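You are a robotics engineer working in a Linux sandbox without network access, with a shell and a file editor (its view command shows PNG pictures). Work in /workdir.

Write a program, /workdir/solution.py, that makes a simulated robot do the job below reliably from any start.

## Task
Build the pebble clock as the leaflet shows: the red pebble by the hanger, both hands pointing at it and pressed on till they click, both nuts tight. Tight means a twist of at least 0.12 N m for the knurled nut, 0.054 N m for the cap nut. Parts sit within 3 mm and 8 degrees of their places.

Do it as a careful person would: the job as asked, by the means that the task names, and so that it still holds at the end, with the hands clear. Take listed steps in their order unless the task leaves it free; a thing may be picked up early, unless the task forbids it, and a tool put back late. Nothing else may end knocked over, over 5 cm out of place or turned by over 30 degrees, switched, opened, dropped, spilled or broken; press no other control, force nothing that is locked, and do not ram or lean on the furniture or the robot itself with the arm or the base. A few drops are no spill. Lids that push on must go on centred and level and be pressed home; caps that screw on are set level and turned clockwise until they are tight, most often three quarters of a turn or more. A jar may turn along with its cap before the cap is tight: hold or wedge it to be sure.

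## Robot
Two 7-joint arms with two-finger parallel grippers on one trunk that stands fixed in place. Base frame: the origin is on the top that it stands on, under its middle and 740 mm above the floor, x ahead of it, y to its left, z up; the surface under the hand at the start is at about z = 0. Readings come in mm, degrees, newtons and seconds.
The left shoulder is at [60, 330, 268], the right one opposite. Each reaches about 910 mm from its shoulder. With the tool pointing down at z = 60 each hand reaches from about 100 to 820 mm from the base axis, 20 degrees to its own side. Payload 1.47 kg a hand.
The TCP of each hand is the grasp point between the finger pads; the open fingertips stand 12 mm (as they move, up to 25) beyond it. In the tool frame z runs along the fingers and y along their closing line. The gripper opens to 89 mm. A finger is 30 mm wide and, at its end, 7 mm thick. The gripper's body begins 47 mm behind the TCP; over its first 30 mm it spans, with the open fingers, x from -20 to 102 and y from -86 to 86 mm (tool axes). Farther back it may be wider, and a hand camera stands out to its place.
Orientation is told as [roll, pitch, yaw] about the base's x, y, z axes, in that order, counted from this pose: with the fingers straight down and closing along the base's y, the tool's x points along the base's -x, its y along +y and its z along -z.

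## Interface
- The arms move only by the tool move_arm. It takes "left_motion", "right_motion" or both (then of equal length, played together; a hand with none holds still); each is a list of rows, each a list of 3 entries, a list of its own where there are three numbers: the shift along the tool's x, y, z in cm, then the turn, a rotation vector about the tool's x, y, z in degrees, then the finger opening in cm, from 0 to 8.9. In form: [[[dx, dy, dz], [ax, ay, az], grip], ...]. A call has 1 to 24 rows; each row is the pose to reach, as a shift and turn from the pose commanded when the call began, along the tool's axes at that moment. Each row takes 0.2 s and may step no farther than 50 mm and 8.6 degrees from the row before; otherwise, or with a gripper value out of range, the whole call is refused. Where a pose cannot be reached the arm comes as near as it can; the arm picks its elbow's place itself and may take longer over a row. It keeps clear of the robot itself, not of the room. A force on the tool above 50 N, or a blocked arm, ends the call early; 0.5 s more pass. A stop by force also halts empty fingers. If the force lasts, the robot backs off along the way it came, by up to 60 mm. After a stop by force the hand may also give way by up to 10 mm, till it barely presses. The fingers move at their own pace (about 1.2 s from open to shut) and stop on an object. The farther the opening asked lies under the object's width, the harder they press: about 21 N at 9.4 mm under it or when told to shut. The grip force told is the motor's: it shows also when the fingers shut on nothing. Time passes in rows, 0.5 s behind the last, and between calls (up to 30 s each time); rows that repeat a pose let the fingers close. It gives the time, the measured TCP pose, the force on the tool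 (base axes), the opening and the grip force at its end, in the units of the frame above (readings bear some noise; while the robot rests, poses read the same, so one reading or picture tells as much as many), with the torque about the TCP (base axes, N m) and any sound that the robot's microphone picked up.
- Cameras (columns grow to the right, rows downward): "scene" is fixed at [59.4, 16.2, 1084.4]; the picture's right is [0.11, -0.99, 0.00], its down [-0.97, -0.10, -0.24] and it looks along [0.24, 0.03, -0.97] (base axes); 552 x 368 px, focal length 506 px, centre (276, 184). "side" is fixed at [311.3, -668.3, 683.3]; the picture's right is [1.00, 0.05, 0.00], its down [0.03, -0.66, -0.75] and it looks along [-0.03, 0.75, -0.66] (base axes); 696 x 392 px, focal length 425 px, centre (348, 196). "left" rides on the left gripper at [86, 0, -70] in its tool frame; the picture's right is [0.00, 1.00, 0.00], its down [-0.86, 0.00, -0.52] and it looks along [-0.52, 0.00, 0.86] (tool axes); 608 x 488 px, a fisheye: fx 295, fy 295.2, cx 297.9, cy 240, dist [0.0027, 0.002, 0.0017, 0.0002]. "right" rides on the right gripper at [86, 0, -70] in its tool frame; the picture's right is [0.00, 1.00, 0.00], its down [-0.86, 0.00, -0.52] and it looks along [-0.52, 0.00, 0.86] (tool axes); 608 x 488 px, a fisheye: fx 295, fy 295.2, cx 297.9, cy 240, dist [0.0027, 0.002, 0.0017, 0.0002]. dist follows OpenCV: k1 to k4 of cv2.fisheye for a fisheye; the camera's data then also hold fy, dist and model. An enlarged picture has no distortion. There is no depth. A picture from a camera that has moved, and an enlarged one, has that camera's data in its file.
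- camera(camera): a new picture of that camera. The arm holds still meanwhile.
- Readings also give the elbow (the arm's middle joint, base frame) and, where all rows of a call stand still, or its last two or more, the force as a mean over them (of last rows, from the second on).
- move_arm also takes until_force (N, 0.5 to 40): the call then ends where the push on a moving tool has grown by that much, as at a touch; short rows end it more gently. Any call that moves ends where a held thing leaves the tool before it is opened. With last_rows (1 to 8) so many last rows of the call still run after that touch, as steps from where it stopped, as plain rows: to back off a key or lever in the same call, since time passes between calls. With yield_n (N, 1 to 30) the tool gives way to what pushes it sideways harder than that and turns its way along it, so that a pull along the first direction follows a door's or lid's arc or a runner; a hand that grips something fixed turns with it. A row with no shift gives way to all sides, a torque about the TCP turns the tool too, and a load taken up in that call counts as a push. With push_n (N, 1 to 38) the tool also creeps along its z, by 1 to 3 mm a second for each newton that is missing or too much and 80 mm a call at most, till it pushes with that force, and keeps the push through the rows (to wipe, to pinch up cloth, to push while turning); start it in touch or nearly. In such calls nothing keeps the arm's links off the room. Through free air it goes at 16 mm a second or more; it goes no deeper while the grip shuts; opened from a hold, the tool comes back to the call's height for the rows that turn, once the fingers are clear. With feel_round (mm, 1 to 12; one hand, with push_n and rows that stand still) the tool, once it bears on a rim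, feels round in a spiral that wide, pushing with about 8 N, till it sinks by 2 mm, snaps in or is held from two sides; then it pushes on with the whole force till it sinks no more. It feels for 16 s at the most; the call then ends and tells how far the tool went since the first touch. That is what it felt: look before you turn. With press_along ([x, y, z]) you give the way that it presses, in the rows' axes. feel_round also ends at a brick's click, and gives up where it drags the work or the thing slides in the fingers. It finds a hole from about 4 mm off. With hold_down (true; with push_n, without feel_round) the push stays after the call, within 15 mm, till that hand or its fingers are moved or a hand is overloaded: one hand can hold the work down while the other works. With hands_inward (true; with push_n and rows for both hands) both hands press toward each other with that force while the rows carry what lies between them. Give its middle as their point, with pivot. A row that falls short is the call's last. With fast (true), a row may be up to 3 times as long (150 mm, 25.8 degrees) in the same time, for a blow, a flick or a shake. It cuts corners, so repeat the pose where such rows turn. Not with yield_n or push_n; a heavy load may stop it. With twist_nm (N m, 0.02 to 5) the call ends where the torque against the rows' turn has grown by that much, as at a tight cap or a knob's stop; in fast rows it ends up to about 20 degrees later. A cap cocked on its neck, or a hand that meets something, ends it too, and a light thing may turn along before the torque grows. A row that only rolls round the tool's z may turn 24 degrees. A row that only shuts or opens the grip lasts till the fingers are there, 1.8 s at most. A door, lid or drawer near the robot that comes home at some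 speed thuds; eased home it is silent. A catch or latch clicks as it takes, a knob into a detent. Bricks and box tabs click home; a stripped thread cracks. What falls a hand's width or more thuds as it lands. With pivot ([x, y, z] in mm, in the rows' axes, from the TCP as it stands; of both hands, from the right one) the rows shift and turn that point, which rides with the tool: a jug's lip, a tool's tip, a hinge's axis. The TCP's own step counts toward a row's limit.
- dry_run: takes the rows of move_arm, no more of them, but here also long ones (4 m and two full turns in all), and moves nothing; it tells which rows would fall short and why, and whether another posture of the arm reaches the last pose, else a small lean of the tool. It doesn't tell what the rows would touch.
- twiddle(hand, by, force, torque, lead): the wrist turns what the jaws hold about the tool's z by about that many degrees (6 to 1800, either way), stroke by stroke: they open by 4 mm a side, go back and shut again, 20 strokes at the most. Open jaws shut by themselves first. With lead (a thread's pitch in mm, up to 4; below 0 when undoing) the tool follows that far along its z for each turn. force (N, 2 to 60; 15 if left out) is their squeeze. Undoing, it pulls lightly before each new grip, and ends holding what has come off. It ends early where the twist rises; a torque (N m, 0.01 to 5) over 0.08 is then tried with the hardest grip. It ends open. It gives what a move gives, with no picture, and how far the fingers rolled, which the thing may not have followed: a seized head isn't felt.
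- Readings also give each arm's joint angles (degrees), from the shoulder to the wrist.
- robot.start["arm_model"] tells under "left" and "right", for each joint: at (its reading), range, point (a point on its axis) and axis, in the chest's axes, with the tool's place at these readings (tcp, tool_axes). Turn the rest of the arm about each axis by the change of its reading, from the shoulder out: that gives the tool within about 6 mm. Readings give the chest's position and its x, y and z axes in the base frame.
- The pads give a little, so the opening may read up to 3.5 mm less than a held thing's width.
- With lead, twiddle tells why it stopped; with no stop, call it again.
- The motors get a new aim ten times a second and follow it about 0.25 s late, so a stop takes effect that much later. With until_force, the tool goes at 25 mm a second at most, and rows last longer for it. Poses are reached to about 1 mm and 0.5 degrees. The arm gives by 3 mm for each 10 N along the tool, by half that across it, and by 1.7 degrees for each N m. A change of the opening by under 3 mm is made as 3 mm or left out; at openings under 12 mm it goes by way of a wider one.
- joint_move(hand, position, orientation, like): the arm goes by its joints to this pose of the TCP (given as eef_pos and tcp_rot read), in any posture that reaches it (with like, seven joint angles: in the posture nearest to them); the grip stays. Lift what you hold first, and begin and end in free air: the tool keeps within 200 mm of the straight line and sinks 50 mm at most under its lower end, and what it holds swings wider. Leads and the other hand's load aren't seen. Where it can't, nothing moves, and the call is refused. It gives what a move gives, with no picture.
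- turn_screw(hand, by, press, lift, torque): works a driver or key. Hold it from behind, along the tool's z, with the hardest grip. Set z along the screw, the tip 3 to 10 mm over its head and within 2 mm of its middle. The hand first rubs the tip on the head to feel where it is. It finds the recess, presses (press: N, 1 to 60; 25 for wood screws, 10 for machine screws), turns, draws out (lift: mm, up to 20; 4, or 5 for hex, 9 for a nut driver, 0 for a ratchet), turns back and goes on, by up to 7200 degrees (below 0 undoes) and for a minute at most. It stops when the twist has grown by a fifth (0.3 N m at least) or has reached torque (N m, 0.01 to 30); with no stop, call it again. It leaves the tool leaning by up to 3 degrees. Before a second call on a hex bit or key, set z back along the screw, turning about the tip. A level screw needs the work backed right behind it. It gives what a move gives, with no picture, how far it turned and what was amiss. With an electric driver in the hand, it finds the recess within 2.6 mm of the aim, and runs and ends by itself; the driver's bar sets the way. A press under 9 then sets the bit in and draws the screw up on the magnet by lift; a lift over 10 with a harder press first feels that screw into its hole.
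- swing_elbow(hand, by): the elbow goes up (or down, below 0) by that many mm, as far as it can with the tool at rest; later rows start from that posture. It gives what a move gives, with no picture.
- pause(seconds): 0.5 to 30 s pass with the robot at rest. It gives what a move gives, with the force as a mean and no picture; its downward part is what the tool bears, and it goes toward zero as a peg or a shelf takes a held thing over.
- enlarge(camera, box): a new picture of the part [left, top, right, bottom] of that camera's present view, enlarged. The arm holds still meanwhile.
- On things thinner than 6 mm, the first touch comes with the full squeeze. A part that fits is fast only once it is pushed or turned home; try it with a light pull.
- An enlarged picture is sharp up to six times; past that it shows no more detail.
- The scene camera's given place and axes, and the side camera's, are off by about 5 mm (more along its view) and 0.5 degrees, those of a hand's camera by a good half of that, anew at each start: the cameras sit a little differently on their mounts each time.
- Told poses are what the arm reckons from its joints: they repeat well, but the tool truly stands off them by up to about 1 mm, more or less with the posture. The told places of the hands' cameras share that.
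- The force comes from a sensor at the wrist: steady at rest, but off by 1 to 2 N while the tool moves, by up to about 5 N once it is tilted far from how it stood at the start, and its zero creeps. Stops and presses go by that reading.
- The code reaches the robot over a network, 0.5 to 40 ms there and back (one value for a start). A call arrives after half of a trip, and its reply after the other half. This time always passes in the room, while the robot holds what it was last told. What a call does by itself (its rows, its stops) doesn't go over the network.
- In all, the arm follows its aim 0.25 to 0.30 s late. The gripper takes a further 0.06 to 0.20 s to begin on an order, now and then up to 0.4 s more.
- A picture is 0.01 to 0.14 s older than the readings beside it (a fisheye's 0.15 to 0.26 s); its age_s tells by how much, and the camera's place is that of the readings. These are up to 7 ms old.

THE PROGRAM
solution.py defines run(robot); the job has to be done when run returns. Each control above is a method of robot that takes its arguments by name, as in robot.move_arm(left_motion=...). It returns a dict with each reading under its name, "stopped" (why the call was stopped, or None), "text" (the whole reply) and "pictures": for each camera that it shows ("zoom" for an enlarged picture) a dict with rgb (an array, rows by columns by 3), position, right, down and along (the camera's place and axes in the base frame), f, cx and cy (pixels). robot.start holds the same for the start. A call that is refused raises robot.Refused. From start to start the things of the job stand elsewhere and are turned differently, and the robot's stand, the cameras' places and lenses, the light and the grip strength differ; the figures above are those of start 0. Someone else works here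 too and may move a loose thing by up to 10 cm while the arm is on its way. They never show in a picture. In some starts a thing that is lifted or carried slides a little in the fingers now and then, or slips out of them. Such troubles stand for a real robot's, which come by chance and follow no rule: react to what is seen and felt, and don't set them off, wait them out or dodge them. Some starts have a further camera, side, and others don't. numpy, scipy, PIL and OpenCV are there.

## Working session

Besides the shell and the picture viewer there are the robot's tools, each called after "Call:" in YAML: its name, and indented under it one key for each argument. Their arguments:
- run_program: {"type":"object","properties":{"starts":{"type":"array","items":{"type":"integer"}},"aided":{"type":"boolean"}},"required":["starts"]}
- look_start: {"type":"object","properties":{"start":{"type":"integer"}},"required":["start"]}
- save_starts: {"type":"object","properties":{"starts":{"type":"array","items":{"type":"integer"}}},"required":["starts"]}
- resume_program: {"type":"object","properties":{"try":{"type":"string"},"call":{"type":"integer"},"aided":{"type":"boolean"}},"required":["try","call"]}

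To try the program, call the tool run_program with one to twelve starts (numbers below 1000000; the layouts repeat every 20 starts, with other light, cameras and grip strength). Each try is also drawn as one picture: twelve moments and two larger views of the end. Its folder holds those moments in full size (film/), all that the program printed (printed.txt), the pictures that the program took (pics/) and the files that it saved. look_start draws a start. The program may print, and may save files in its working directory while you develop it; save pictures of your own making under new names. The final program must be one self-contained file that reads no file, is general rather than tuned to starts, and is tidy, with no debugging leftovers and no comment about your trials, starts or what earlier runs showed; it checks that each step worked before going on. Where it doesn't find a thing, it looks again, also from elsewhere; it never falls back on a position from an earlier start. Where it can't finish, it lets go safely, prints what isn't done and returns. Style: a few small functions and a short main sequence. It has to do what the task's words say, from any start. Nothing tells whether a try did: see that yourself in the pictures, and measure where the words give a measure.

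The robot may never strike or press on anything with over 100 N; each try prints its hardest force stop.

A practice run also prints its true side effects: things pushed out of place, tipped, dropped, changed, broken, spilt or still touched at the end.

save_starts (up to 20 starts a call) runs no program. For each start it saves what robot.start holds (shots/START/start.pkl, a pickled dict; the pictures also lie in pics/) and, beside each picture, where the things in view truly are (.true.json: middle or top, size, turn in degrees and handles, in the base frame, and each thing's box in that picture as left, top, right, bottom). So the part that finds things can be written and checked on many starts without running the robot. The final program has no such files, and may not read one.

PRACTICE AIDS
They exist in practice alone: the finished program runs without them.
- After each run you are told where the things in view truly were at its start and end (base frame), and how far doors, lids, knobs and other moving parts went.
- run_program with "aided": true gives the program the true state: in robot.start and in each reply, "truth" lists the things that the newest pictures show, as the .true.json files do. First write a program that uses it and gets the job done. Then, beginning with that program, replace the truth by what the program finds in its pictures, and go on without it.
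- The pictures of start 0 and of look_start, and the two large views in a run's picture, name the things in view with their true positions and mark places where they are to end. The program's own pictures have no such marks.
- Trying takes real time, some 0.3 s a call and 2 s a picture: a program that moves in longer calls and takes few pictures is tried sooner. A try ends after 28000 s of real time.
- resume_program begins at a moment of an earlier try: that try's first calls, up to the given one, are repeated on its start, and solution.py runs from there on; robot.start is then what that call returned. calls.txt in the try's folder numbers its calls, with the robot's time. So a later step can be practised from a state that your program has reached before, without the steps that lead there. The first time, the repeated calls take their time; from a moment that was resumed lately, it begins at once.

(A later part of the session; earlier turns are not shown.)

```bash
cd /workdir; cat src/f_*.py
```

```text
# ---------------------------------------------------------------- planning a move

LEANS = (-35, -28, -20, -10, 0, 10, 20, 30, 38, 46, 54)
GRIPS = grid((0, -3.5, 3.5, -7, 7, -9, 9, -10.7, 10.7, -12.5, 12.5),     # across the pads
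             (0, 1.2, 2, 3.2, 4.3, 5.4, 6.3, 7.2))                       # and into them
YAWS = np.arange(0, 360, 15.)


def closing_lines(part, round_piece):
    """Nearly level directions in which the fingers can close on the part."""
    axis = part.R[:, 2]
    lines = np.array([spin(yaw)[:, 0] for yaw in heading(np.cross(UP, axis) + [0, 1e-6, 0]) + YAWS])
    if 'hand' in part.kind:
        lines = np.array([part.R @ spin(FLAT + yaw)[:, 0] for yaw in YAWS])
    elif round_piece:
        lines -= np.outer(lines @ axis, axis)
    return [unit(y) for y in lines if np.linalg.norm(y) > .8 and abs(unit(y)[2]) < .5]


def grasps(part, space, piece=0, faces=False):
    """For each way of holding the tool: its places round a piece of the part, and their costs.

    A flat part on its edge can also be taken by the upper half of its faces."""
    axis, body = part.R[:, 2], part.pieces()[piece] + 4 * faces * UP
    middle = body.mean(0) if piece == PEG or faces else part.p
    for y in (axis, -axis) if faces else closing_lines(part, piece == PEG or part.kind.endswith('nut')):
        down = unit(y * y[2] - UP)
        level = np.c_[np.cross(y, down), y, down]
        coaxial = np.clip(np.degrees(np.arctan2(-axis @ level[:, 0], -axis @ down)), LEANS[0], LEANS[-1])
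        for lean in {*LEANS, round(coaxial)}:
            R = level @ rot([0, lean, 0])
            local = (body - middle) @ R
            low, high = local[:, 1].min(), local[:, 1].max()
            contacts = np.array([local[abs(local[:, 1] - side) < .4].mean(0) for side in (low, high)])
            hold = np.min([np.minimum(15 - abs(GRIPS[:, 0] + x), GRIPS[:, 1] - z) for x, _, z in contacts], 0)
            places = middle - np.c_[GRIPS[:, 0], np.full(len(GRIPS), -(low + high) / 2), TIP - GRIPS[:, 1]] @ R.T
            grasp = SimpleNamespace(R=R, lean=lean, piece=piece, faces=faces, width=high - low,
                                    opening=round(high - low + 9))
            grasp.hand = gripper_points(round(grasp.width), grasp.opening)
            costs = (space.crowding(places, R, grasp.hand) + np.where(hold > -.5, 45 * np.exp(-hold / 2.2), np.inf)
                     + dist(*contacts[:, ::2]) + abs(lean) / 8 + 40 * abs(y[2]) + abs(GRIPS[:, 0]) / 5)
            if piece == PEG:
                fingers = (places - part.p)[:, None] + grasp.hand[0] @ R.T
                costs[((fingers @ axis > -10.6) & (dist(fingers, 0) < 16)).any(1)] = np.inf
            if np.isfinite(costs).any():
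                yield grasp, places, costs


def seat_goals(table, seats, part, grasp):
    """How a part that is held this way can go onto one of the seats."""
    R, fit = upright(part.R), FITS[part.kind]
    askew = angle(grasp.R[:, 2], -part.R[:, 2])
    if part.kind.endswith('nut'):
        costs = np.where((askew < 3) & (GRIPS[:, 0] == 0), 0, np.inf)
    elif 'hand' in part.kind:
        unseen = part.R[:, 0] @ grasp.R[:, 0] < 0       # the blade points away from the camera
        costs = askew * .6 + 8 * unseen + 60 * (round(heading(grasp.R[:, 1] @ part.R) - FLAT) % 45 > 0)
    else:
        costs = askew * .2
    yaws = [table.dial.yaw - heading(R[:, 0])] if 'hand' in part.kind else YAWS
    places = np.array([table.dial.seat(*seat) for seat in seats])
    if askew < 60:
        yield costs, SimpleNamespace(R=R, places=places, yaws=yaws, reach=fit.reach, slack=fit.slack, seats=seats)


def rest_goals(spots, part, grasp):
    """How it can be laid on a free spot, so that it is easier to take from there.

    A part that is held by its faces is set on its rim, tipped so far that it falls flat."""
    y, size = grasp.R[:, 1], np.ptp(SHAPES[part.kind][0], axis=0)
    tipping, rolls = heading(size[::-2]), (-45, 45) if grasp.faces else ()
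    for lean, roll in [(lean, 0) for lean in {*LEANS, grasp.lean}] + [(grasp.lean, roll) for roll in rolls]:
        R = rot(unit(np.cross(y, UP)) * roll) @ rot(y * (lean - grasp.lean)) @ part.R
        height, tilt = -(np.vstack(SHAPES[part.kind]) @ R[2]).min(), angle(R[:, 2], UP)
        if 'pebble' in part.kind:
            cost = min(5 * tilt, max(115 - tilt, 0) / 2)
        else:
            cost = tilt / 3 + np.interp(tilt, (tipping - 10, tipping, 170 - tipping, 180 - tipping), (0, 50, 90, 175))
        height, slack = (height + 3.5, 0) if roll else (height + .3, 6)
        yield cost + (abs(lean) + abs(roll)) / 8, SimpleNamespace(
            R=R, places=spots + UP * height, yaws=YAWS, reach=height - 1.9, slack=slack, seats=None)


def offer_goals(dial, side, part, grasp):
    """How the hand of one side, lying level, can hold a pebble out by its peg for the other hand."""
    for sign, height in ((1, 150), (-1, 195)):
        R = tool(90 * side * sign, 89 * sign) @ grasp.R.T @ part.R
        places = np.array([[x, dial.p[1] - 40 * side, height] for x in (290, 340)])
        if R[2, 2] > .6:
            yield angle(R[:, 2], UP) / 3, SimpleNamespace(R=R, places=places, yaws=range(-45, 46, 15),
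                                                          reach=np.inf, slack=0, seats=None)


def free_spots(heights, near):
    """A few places on the bare table with room all round."""
    room = cv2.distanceTransform(np.uint8(heights == 0), cv2.DIST_L2, 5)
    spots, chosen = grid(range(130, 560, 15), range(-525, 530, 15), [0]), []
    reach = dist(abs(spots), [60, 330, 0])
    costs = np.maximum(85 - lookup(room, cells(spots)), 0) * 8 + np.maximum(340 - reach, 0) * 2 + dist(spots, near) / 2
    for spot in spots[np.argsort(costs)[:250]]:
        if len(chosen) < 5 and all(dist(spot, other) > 70 for other in chosen):
            chosen.append(spot)
    return np.array(chosen)


def plan_move(arms, part, choices, goals, space, noise):
    """The best arm, grasp and tool pose for bringing the part to one of its goals."""
    def options():
        for grasp, places, costs in choices:
            for extra, goal in goals(part, grasp):
                turn = goal.R @ part.R.T
                below = -(grasp.hand[0] @ (turn @ grasp.R)[2]).min() - (places - part.p) @ turn[2]
                short = np.maximum(below - goal.reach, 0)
                total = np.where(short < goal.slack + .05, costs + extra + 3 * short, np.inf)
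                k = total.argmin()
                yield total[k] + noise(), (grasp, places[k], goal, short[k])

    def access(arm, p, R, grasp):
        over = arm.above(p, R)
        return arm.strain(p, R) + arm.strain(over, R) / 2 + space.crowding(over, R, grasp.hand)

    def with_arm(grasp, p, goal, short):
        for arm in arms:
            yield access(arm, p, grasp.R, grasp) + 4 * arm.parked + noise(), (arm, grasp, p, goal, short)

    def with_place(arm, grasp, p, goal, short):
        for yaw in goal.yaws:
            turn = spin(yaw) @ goal.R @ part.R.T
            R, places = turn @ grasp.R, goal.places + UP * short + turn @ (p - part.p)
            for k, cost in enumerate(space.crowding(places + UP, R, grasp.hand)):
                yield cost + abs(wrap(yaw)) / 40 + noise(), (SimpleNamespace(
                    arm=arm, part=part, grasp=grasp, pick=p, place=places[k], R=R, short=short,
                    seat=goal.seats and goal.seats[k]),)

    def reachable(plan):
        yield access(plan.arm, plan.place, plan.R, plan.grasp), plan

    return cheapest(options(), with_arm, with_place, reachable, limit=275)


def plan_part(arms, table, part, seats, noise, others=()):
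    """Straight onto a seat where that is safe; else into the other hand, or to a free spot, lying better."""
    heights, around = table.heights(but=part), Space(table.heights(but=part, more=[*part.pieces()[1:], *others]))
    space, choices = Space(heights), list(grasps(part, around))
    if part.kind.endswith(('hand', 'knurled nut')) and abs(part.R[2, 2]) < .4:
        choices += grasps(part, space, faces=True)
    plans = [plan_move(arms, part, choices, functools.partial(seat_goals, table, seats), space, noise)]
    if plans[0][0] > 55 and 'pebble' in part.kind and part.tilt() > 70:
        pegs = list(grasps(part, space, PEG))
        plans += [plan_move([arm], part, pegs, functools.partial(offer_goals, table.dial, arm.side), space, noise)
                  for arm in arms]
    if min(cost for cost, _ in plans) > 70:
        goals = functools.partial(rest_goals, free_spots(raise_to(heights.copy(), part.pieces()), part.p))
        cost, plan = plan_move(arms, part, choices, goals, space, noise)
        plans.append((cost + 40 + 30 * (len(plans) > 1), plan))
    return min(plans, key=lambda plan: plan[0])[1]


def plan_rest(table, plan, noise):
    """A tool pose for laying down a part that is in the fingers already."""
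    heights, grasp = table.heights(), [(plan.grasp, plan.pick[None], np.zeros(1))]
    goals = functools.partial(rest_goals, free_spots(heights, plan.arm.pose()[0]))
    rest = plan_move([plan.arm], plan.part, grasp, goals, Space(heights), noise)[1]
    return (rest.place, rest.R) if rest else (plan.pick, plan.grasp.R)


def way_out(dial, part):
    """The shortest shift that frees a part which lies partly under the dial."""
    over = morph(fill(SIZE, [cells(s) for s in (dial.body(), *dial.solids())]), cv2.MORPH_DILATE, 7)
    for shift in np.vstack([circle(radius, 0) for radius in range(0, 40, 3)]):
        if part.p[2] < FACE and not lookup(over, cells(part.points() + shift)).any():
            return shift
    return np.zeros(3)


def viewpoint(arm, space, target, views, noise):
    """A tool pose from which the camera sees the target freely and from a new side."""
    (p0, R0), hand = arm.pose(), gripper_points(OPEN, OPEN)

    def ways():
        for azimuth, elevation in grid(range(0, 360, 30), (45, 60, 78)):
            way = spin(azimuth) @ rot([0, -elevation, 0])[:, 0]
            alike = sum(max(55 - angle(way, view.p - target), 0) for view in views)
            yield space.obstruction(target, way) + 2 * alike + elevation / 10 + noise(), (azimuth, way)

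    def poses(azimuth, way):
        for turn, lean, distance in grid((-40, 0, 40), (-20, 0), (200, 260)):
            R = tool(azimuth + 180 + turn, lean)
            p = target + way * distance - R @ CAMERA
            if angle(hand[0] - CAMERA, -way @ R).min() > 13:
                yield (distance - 200 - lean) / 5 + dist(p, p0) / 50, (p, R)

    def checked(p, R):
        yield space.crowding(p - 8 * UP, R, hand) + arm.strain(p, R, haste=.08), (p, R)

    return cheapest(ways(), poses, checked)[1]
```

```bash
cd /workdir; cat src/g_*.py
```

```text
# ---------------------------------------------------------------- looking round

STATIONS = ((170, 125), (430, 125), (430, 375), (250, 400))    # mirrored for the right arm

# The tool's turn and lean, and the dial's middle in the tool frame.
CALIBRATION = ((125, 0, 60, -70, 190), (105, 25, -60, 70, 110), (65, -20, 50, 80, 120), (30, 0, -65, -80, 100),
               (0, 20, 60, 0, 200), (-30, -20, -60, 60, 180), (-65, 25, 40, -80, 110), (-105, 0, 65, 80, 110),
               (-125, -15, -60, -60, 170))


class Scout:
    """Moves the hand cameras about and keeps the table's model up to date."""

    def __init__(self, robot):
        readings = dict(robot.start)
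        self.arms = left, right = [Arm(robot, readings, name) for name in ('left', 'right')]
        left.other, right.other = right, left
        self.table, self.calibrated = Table(), False
        self.doubt, self.random = 0, np.random.default_rng(0)

    def noise(self):
        """A random cost, so that what has failed is tried in another way."""
        return self.doubt * self.random.random()

    def offering(self, arm):
        """The solids of the other hand, if that holds a pebble out to this one."""
        return arm.other.solids() if arm.other.holds() and arm.other.plan.grasp.piece == PEG else []

    def space(self, arm):
        return Space(self.table.heights(more=self.offering(arm)))

    def park(self, arm):
        if not arm.parked:
            arm.travel(np.array([260, 560 * arm.side, 300.]), tool(-135 + 45 * arm.side), self.space(arm))
            arm.parked = True

    def go(self, arm, p, R, load=()):
        if not self.offering(arm):
            self.park(arm.other)
        arm.travel(p, R, self.space(arm), load)

    def overlook(self, arm, spot):
        """A wide view straight down on a spot."""
        space, hand = self.space(arm), gripper_points(OPEN, OPEN)
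        poses = [(spot + 420 * UP - R @ CAMERA, R) for R in (tool(yaw, 15) for yaw in YAWS)]
        options = [(abs(dist(p[:2], arm.shoulder[:2]) - 420) / 15 + space.crowding(p, R, hand), (p, R)) for p, R in poses]
        pose = cheapest(options, lambda p, R: [(arm.strain(p, R, haste=.04), (p, R))])[1]
        if pose is None:
            return []
        arm.opening = OPEN
        self.go(arm, *pose)
        return [arm.look(spot, 205)]

    def survey(self, shift):
        """Finds the dial, the obstacles and all parts that are not known yet or have moved."""
        table = self.table
        views = [view for arm in self.arms for x, y in STATIONS
                 for view in self.overlook(arm, np.array([x, y * arm.side, 0]) + shift)]
        dial = find_dial(views)
        if not self.calibrated:
            for arm in self.arms:
                whiten(arm, dial, views)
        table.dial = turn_to_hanger(refine_dial(dial, views) or dial, views)
        table.map(views)
        if not self.calibrated:
            for arm in self.arms[::-1]:
                self.calibrate(arm)
            table.map([view.correct(view.arm.mount, view.arm.bias) for view in views])
            self.calibrated = True
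        table.forget_missing(views)
        self.gather(table.strays(views))

    def calibrate(self, arm):
        """Finds how the camera sits on its mount from unlike views of the dial's twelve holes."""
        dial, space, views = self.table.dial, self.space(arm), []
        middle = dial.at(UP * FACE)
        for turn, lean, *offset in CALIBRATION:
            for share in (1, .8, .6, .3, 0):
                R = tool(arm.neutral(middle) + turn * share, lean * share)
                p = middle - R @ np.multiply(offset, [share, share, 1])
                if space.crowding(p - 20 * UP, R, gripper_points(OPEN, OPEN)) + arm.strain(p, R) < 8:
                    self.go(arm, p, R)
                    views.append(arm.look(middle, 95))
                    break
        spots = [dark_spots(view) for view in views]

        def errors(x):
            holes = Dial(*x[6:]).holes()
            found = [view.correct(x[:6], 0).on(uv, holes[0, 2]) for view, uv in zip(views, spots)]
            return np.array([holes - seen[dist(holes[:, None], seen).argmin(1)] for seen in found])[..., :2]

        fit = least_squares(lambda x: np.r_[errors(x).ravel(), x[:3] * .02], np.r_[np.zeros(6), dial.p[:2], dial.yaw, 0],
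                            loss='soft_l1', f_scale=.5)
        if np.median(abs(errors(fit.x))) > .9:
            raise Trouble(f'the {arm.name} camera could not be calibrated')
        arm.mount, arm.bias = fit.x[:6], -UP * fit.x[9]
        self.table.dial = Dial(*fit.x[6:9])

    def gather(self, strays):
        """Takes a close look at each of the strays, nearest first."""
        table, todo = self.table, []
        for colour, p in strays:
            if all(other != colour or dist(p[:2], q[:2]) > 19 for other, q in todo):
                todo.append((colour, p))
        here = self.arms[0].pose()[0]
        while todo:
            colour, p = todo.pop(int(np.argmin([dist(here, q) for _, q in todo])))
            alike = [part for part in table.parts() if COLOURS[part.kind] == colour]
            if table.lacking(colour) and all(dist((p - part.p) * [1, 1, .5], 0) > 12 for part in alike):
                self.locate(colour, p)
                here = p

    def locate(self, colour, near):
        """Recognises the part near a point from three or more sides and adds it to the loose ones."""
        arm = min(self.arms, key=lambda arm: dist(near, arm.shoulder) + 60 * arm.parked)
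        table, space, views, sides = self.table, self.space(arm), [], []
        arm.opening = OPEN
        while len(views) < 5 and (pose := viewpoint(arm, space, near, views, self.noise)):
            self.go(arm, *pose)
            views.append(table.screen(arm.look(near, 50), near, colour))
            sides.append(outline(views[-1], colour, near, 14))
            good = sum(len(side) > 10 for side in sides)
            if len(views) - good > 1 + good:
                break
            if good >= 3:
                middle = thickest(views, colour, near)
                fits = [recognise(kind, views, sides, middle) for kind in SHAPES if COLOURS[kind] == colour]
                part, score, likeness = max(fits, key=lambda fit: fit[1] * fit[2])
                enough = (.5 if part.kind.endswith('nut') else .62) - min(self.doubt, 10) / 250
                if score > enough and likeness > .15 and part.kind in table.lacking(colour) and part.p[2] > -3:
                    table.add(part)
                    return part
        return None

    def find_again(self, expected):
        """Locates a part that has just been let go."""
        part = self.locate(COLOURS[expected.kind], expected.p)
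        if part is None:
            raise Trouble(f'the {expected.kind} is not where it was let go')
        if part.kind == 'knurled nut' and part.R[:, 2] @ expected.R[:, 2] < 0:
            part.R = part.R @ DOWN
        return part

    def inspect(self, arm, part, axes, give, enough=.5, if_hidden=None):
        """The part as one view from here shows it, or None if it is not about where it should be."""
        view = arm.look(part.points().mean(0), 45 if 'hand' in part.kind else 26)
        view.hidden |= view.cover(self.offering(arm)[:5])
        seen, score = follow(part, self.table.screen(view, part.p, COLOURS[part.kind]), stiffness(axes, give))
        if score > enough:
            return seen
        return if_hidden if view.hidden[view.cover(part.pieces())].mean() > .5 else None

    def sight_dial(self, arm):
        """Brings the dial's pose up to date with one wide view from where the hand is."""
        views = [arm.look(self.table.dial.at(UP * FACE), 160)]
        dial = refine_dial(self.table.dial, views, 16)
        if dial is None:
            raise Trouble('the dial has moved')
        self.table.dial = refine_dial(dial, views, 3) or dial


def whiten(arm, dial, views):
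    """Takes the dial's face as that camera's white."""
    face = dial.at(np.vstack([circle(radius, FACE) for radius in (30, 45, 85)]))
    pixels = np.vstack([lookup(view.rgb, view.px(face))[view.shows(face)] for view in views if view.arm is arm])
    if len(pixels) < 8:
        raise Trouble(f'the {arm.name} camera did not see the dial')
    arm.white = np.median(pixels, 0)


def dark_spots(view):
    grey = view.rgb.mean(2)
    spots = grey < .72 * cv2.morphologyEx(grey, cv2.MORPH_CLOSE, disc(41))
    _, _, stats, middles = cv2.connectedComponentsWithStats(spots.astype(np.uint8))
    middles = middles[(stats[:, 4] > 50) & (stats[:, 4] < 900)]
    if len(middles) < 6:
        raise Trouble("the dial's holes are not in view")
    return middles


# ---------------------------------------------------------------- building

ON_SEAT = (.7, .7, 3, 2, 2, 15)     # how far a part on its seat may be off, along and about the base's axes


class Builder(Scout):
    def advance(self):
        """Brings one part of the current step onto its seat, or nearer to it."""
        table = self.table
        seats = table.open_seats()
        parts = [part for part in table.loose if any(part.kind == seat[0] for seat in seats)]
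        if not parts:
            raise Trouble(f'the {seats[0][0]} was not found')
        for part, seat in itertools.product(parts, seats):
            if table.sits_on(part, seat) and abs(table.misaim(part)) < 3.5:
                return self.drive_home(part, seat)
        part = max(parts, key=lambda part: (round(part.tilt() / 20), -MARKS.count(part.kind)))
        seats = [seat for seat in seats if seat[0] == part.kind]
        plan = plan_part(self.arms, table, part, seats, self.noise)
        if plan is None:
            return self.nudge(part)
        self.grasp(plan)
        if plan.seat and table.sits_on(part, plan.seat):
            return self.fasten(plan)
        self.lift(plan)
        if plan.grasp.piece == PEG:
            plan = self.hand_over(plan, seats)
        if plan.seat is None:
            return self.find_again(self.lay_down(plan, plan.place, plan.R))
        self.insert(plan)
        return self.fasten(plan)

    def grasp(self, plan):
        arm, part, R = plan.arm, plan.part, plan.grasp.R
        arm.plan, arm.opening, arm.clicks = plan, plan.grasp.opening, 0
        self.go(arm, arm.above(plan.pick, R), R)
        self.table.take(part)
        seen = self.inspect(arm, part, np.eye(3), (4, 4, .3, 1, 1, 6), if_hidden=part)
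        if seen is None or dist(seen.p, part.p) > 3.5:
            if not self.offering(arm):
                raise Trouble(f'the {part.kind} is no longer where it was')
            seen = part
        p = plan.pick + (seen.p - part.p) * [1, 1, 0]
        arm.align(arm.above(p, R), R)
        arm.approach(p, R, f'the fingers met something beside the {part.kind}')
        plan.held = seen.within(*arm.pose())
        plan.held.p[1] -= np.mean([f(plan.held.pieces()[plan.grasp.piece][:, 1]) for f in (min, max)])
        arm.grip(max(plan.grasp.width - 10, 0))
        if not arm.holds() or abs(arm.gap() - plan.grasp.width) > 3.5:
            raise Trouble(f'the {part.kind} is not in the fingers')

    def lift(self, plan):
        (p, R), arm = plan.arm.pose(), plan.arm
        p = p + way_out(self.table.dial, plan.part) + UP
        if arm.move((p, R), (arm.above(p, R, plan.held.pieces()), R), until_force=6):
            raise Trouble(f'the {plan.part.kind} is caught')

    def hand_over(self, offer, seats):
        """Holds a pebble out by its peg and takes it from above with the other hand."""
        giver, taker = offer.arm, offer.arm.other
        self.go(giver, offer.place, offer.R, offer.held.pieces())
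        p, R = giver.pose()
        plan = plan_part([taker], self.table, offer.held.moved(p, R), seats, self.noise, giver.solids())
        if plan is None:
            raise Trouble(f'the {taker.name} hand cannot take the {offer.part.kind} over')
        self.grasp(plan)
        giver.grip(offer.grasp.opening)
        giver.reach((p - 60 * R[:, 2], R))
        self.park(taker)
        return plan

    def carry(self, plan, p, R):
        load = plan.held.pieces()
        self.go(plan.arm, plan.arm.above(p, R, load), R, load)
        if not plan.arm.holds():
            raise Trouble(f'the {plan.part.kind} slipped out of the fingers')

    def lay_down(self, plan, p, R):
        """Lets the part go with the tool in this pose, and tells how it should lie."""
        arm, slope = plan.arm, R[:, 1] * R[2, 1]
        self.carry(plan, p, R)
        arm.move((p, R), until_force=3)
        if plan.grasp.faces and slope[2] > .25:     # it leans on the lower finger, which is drawn away
            arm.touch(p - 7 * UP, R, 1.5)
            arm.grip(plan.grasp.width + 5)
            arm.move((arm.pose()[0] - 18 * unit(slope * [1, 1, 0]) + 2 * UP, R), step=6, rest=1)
        self.release(arm, plan.grasp.opening)
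        return plan.held.moved(p, R)

    def release(self, arm, opening):
        arm.grip(opening)
        p, R = arm.pose()
        arm.move((arm.above(p, R), R), rest=2)

    def seating(self, plan):
        """Looks at the dial and the held part, and gives the tool's pose with that part on its seat."""
        arm, kind = plan.arm, plan.part.kind
        self.sight_dial(arm)
        p, R = arm.pose()
        part = plan.held.moved(p, R)
        twist, enough = (.3, .7) if 'hand' in kind else (5, .5)     # the pads hold a hub by its flats
        part = self.inspect(arm, part, R, (1.5, .3, .15, .5, 3, twist), enough) or part
        plan.held = part.within(p, R)
        turn = np.eye(3) if kind.endswith('nut') else upright(part.R) @ part.R.T
        turn = spin(self.table.misaim(part.moved(0, turn))) @ turn
        return self.table.dial.seat(*plan.seat) + turn @ (p - part.p), turn @ R

    def gauge(self, arm, kind, p, R):
        """Touches the shaft's tip with the part's rim; this settles the depth that a picture leaves open."""
        aside = p + UP * FITS[kind].entry + .68 * SHAPES[kind][0][:, 0].max() * R[:, 1]
        arm.align(aside + 4 * UP, R)
        if not arm.touch(aside - 4 * UP, R, 2):
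            raise Trouble(f'the {kind} does not meet the shaft')
        sight, higher = R @ (CAMERA - [0, 0, 45]), arm.pose()[0][2] - aside[2]
        arm.move((aside + (higher + 3) * UP, R))
        return sight / sight[2] * higher

    def insert(self, plan):
        """Lowers the part into its hole or onto the shaft, feeling round where it bears on a rim."""
        arm, kind, fit = plan.arm, plan.part.kind, FITS[plan.part.kind]
        self.carry(plan, plan.place, plan.R)
        p, R = self.seating(plan)
        plan.place = p = p if 'pebble' in kind else p + self.gauge(arm, kind, p, R)
        arm.approach(p + UP * (fit.entry + 3), R, f'something lies on the seat of the {kind}')
        arm.align(p + UP * (fit.entry + 3), R)
        for search in ({}, {'feel_round': 2.5}, {'feel_round': 4}, {'feel_round': 5}, None):
            now, R = arm.pose()
            arm.touch(np.r_[now[:2], min(now[2], p[2] + plan.short)], R)
            if dist(arm.pose()[0][:2], p[:2]) > 7:
                break
            if arm.pose()[0][2] < p[2] + fit.home:
                return
            if search is not None:
                arm.push(8 if search else 4, **search)
        raise Trouble(f'the {kind} does not go on')

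    def fasten(self, plan):
        """Screws or presses the held part home and lets go of it."""
        arm, kind = plan.arm, plan.part.kind
        if kind.endswith('nut'):
            arm.push(4)
            return self.tighten(arm, plan.seat, plan.place[2])
        R = upright(plan.held.moved(*arm.pose()).R) if 'pebble' in kind else self.table.dial.R
        if 'pebble' in kind or not arm.clicks and self.aim(plan):
            self.press(arm, (10,) if 'pebble' in kind else (12, 16, 20))
        self.release(arm, plan.grasp.opening)
        return self.check(arm, plan.seat, R, firm='pebble' in kind)

    def aim(self, plan):
        """Turns a hand that is still loose on the shaft to the hanger.

        Tells whether it is well aimed and in the fingers."""
        arm, table = plan.arm, self.table
        held = plan.held.moved(*arm.pose())
        aimed = Part(held.kind, np.r_[table.dial.p[:2], held.p[2]], table.dial.R)
        arm.swivel(held.p, table.misaim(held))
        for _ in range(3):
            part = self.inspect(arm, aimed, np.eye(3), ON_SEAT, .6) or self.peek(plan, aimed)
            if part is None:
                break
            error = table.misaim(part)
            arm.swivel(held.p, error - np.clip(error / 2, -3, 3))       # a look is unsure by a few degrees
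            if abs(error) < 6:
                return True
        return False

    def peek(self, plan, expected):
        """Lets go of a part on the shaft for a clear look at it, and takes it again if it is there."""
        arm, shut, pose = plan.arm, plan.arm.opening, plan.arm.pose()
        self.release(arm, plan.grasp.opening)
        part = self.inspect(arm, expected, np.eye(3), ON_SEAT)
        if part is None or not self.table.sits_on(part, plan.seat):
            return None
        arm.approach(*pose, f'the fingers met something beside the {part.kind}')
        arm.grip(shut)
        return part

    def press(self, arm, forces):
        """Presses down with each of the forces in turn, till something clicks."""
        for force in forces:
            if not arm.clicks:
                arm.push(force)
        arm.push(1)

    def tighten(self, arm, seat, seated):
        """Turns a nut till it is tight and lets go; seated is the TCP's height with the nut home."""
        kind, (p, R) = seat[0], arm.pose()
        fit, opening = FITS[kind], 2 * SHAPES[kind][0][:, 0].max() + 10
        for _ in range(10):
            reply = arm.call('twiddle', hand=arm.name, by=540, force=18, torque=fit.torque, lead=fit.pitch)
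            arm.opening = opening
            if 'rose to the torque' in (reply['stopped'] or ''):
                self.release(arm, opening)
                return self.check(arm, seat, np.eye(3), firm=True)
            arm.align(np.r_[p[:2], seated + fit.pitch], tool(heading(arm.pose()[1][:, 1]) - 90))
        self.release(arm, opening)
        if kind == 'knurled nut':       # its thread takes from one side only
            return self.find_again(Part(kind, self.table.dial.seat(*seat), DOWN))
        raise Trouble(f'the {kind} does not get tight')

    def check(self, arm, seat, R, firm):
        """Looks at a part that should be on its seat, turned like this, and notes if it is home."""
        table, kind = self.table, seat[0]
        self.sight_dial(arm)
        expected = Part(kind, table.dial.seat(*seat), R)
        part = self.inspect(arm, expected, np.eye(3), ON_SEAT)
        clicked = 'hand' in kind and arm.clicks
        if not (clicked or part and table.is_home(part, seat)):
            part = self.find_again(expected)
        table.take(part)
        if clicked or firm and table.is_home(part, seat):
            table.fit(part or expected, seat)
        else:
            table.loose.append(part)

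    def hover(self, p, opening, stances=((0, 0),)):
        """Brings the handier arm over a place for its fingertips, and gives the tool's pose for that place.

        A stance is the tool's lean and how far from the middle of the tips that place is."""
        space, hand, options = Space(self.table.heights()), gripper_points(opening, opening), []
        for arm, yaw, (lean, aside) in itertools.product(self.arms, YAWS, stances):
            R = tool(yaw, lean)
            tcp = p - R @ [aside, 0, TIP]
            cost = space.crowding(tcp, R, hand) + abs(lean) + abs(aside) + 4 * arm.parked
            options.append((cost + self.noise(), (arm, tcp, R)))
        choice = cheapest(options, lambda arm, tcp, R: [(arm.strain(tcp, R), (arm, tcp, R))])[1]
        if choice is None:
            raise Trouble('a part is out of reach')
        arm, tcp, R = choice
        arm.opening, arm.clicks = opening, 0
        self.go(arm, arm.above(tcp, R), R)
        return choice

    def drive_home(self, part, seat):
        """Presses or screws home a part that sits on its seat already."""
        kind, fit, nut = part.kind, FITS[part.kind], part.kind.endswith('nut')
        _, radius, top = SHAPES[kind][0].max(0)
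        opening, tcp = (2 * round(radius + 5), TIP - fit.reach) if nut else (9.5, TIP + top)
        self.table.take(part)
        arm, _, R = self.hover(np.r_[part.p[:2], SHAFT + 2], opening)
        self.sight_dial(arm)
        home = self.table.dial.seat(*seat) + UP * tcp
        arm.align(np.r_[home[:2], part.p[2] + tcp + 4], R)
        if nut:
            arm.touch(np.r_[home[:2], max(part.p[2] + tcp, home[2] + fit.pitch)], R)
            return self.tighten(arm, seat, home[2])
        arm.touch(home - 2 * UP, R)
        if arm.pose()[0][2] > home[2] + fit.home:
            raise Trouble(f'the fingers met something over the {kind}')
        self.press(arm, (12,) if 'pebble' in kind else (14, 20, 27, 34))
        self.release(arm, opening)
        return self.check(arm, seat, part.R, firm=True)

    def nudge(self, part):
        """Drags a part that the fingers cannot get round towards more room, under a fingertip."""
        self.table.take(part)
        room = cv2.distanceTransform(np.uint8(self.table.heights() < part.p[2]), cv2.DIST_L2, 5)
        shift = max(circle(15, 0), key=lambda shift: lookup(room, cells(part.p + shift)) + self.noise())
        stances = [(0, aside) for aside in (0, -12, 12, -18, 18, -21, 21)] + [(20, -14), (-20, 14), (-35, 14)]
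        arm, p, R = self.hover(np.r_[part.p[:2], part.pieces()[0][:, 2].max() + 6], 0, stances)
        arm.reach((p, R))
        if not arm.touch(p - 9 * UP, R, 1.5):
            raise Trouble(f'the {part.kind} is not under the fingertip')
        arm.move((arm.pose()[0] + 1.5 * shift, R), step=3, push_n=2, press_along=(-UP @ R).tolist())
        self.release(arm, 0)
        self.find_again(part.moved(shift, np.eye(3)))

    def set_down(self, arm):
        """Lowers a held part till it bears on something, lets go and lifts the hand clear."""
        p, R = arm.pose()
        if arm.holds() and not self.offering(arm):
            arm.touch(p * [1, 1, 0], R)
        if p[2] < FLOOR + TIP or arm.holds() or self.offering(arm):
            self.release(arm, arm.gap() + 8 * arm.holds())

    def let_go(self):
        """Frees both hands; a part that can be lifted goes to a free spot."""
        for arm in sorted(self.arms, key=lambda arm: -arm.pose()[0][2]):
            (p, R), plan = arm.pose(), arm.plan
            if arm.holds() and not self.offering(arm) and not arm.move((arm.above(p, R, plan.held.pieces()), R), until_force=4):
                self.lay_down(plan, *plan_rest(self.table, plan, self.noise))
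            else:
                self.set_down(arm)

    def finish(self):
        steps = [functools.partial(step, arm) for step in (self.set_down, self.park) for arm in self.arms]
        for step in (self.let_go, *steps):
            try:
                step()
            except (*SETBACKS, self.arms[0].robot.Refused) as trouble:
                print('While clearing the hands:', trouble)
        undone = self.table.faults()
        print('Not done: ' + ', '.join(undone) if undone else 'The clock is built.')


def run(robot):
    builder, moves = Builder(robot), 0
    for attempt in range(24):
        try:
            builder.let_go()
            builder.survey(spin(100 * attempt)[:, 0] * 45 * (attempt > 0))
            if not builder.table.open_seats() or moves >= 70:
                break
            while builder.table.open_seats() and moves < 70:
                builder.advance()
                moves, builder.doubt = moves + 1, builder.doubt / 2
        except (*SETBACKS, robot.Refused) as trouble:
            print('Looking again:', trouble)
            builder.doubt += 5
            if builder.doubt > 40:
                break
    builder.finish()
```

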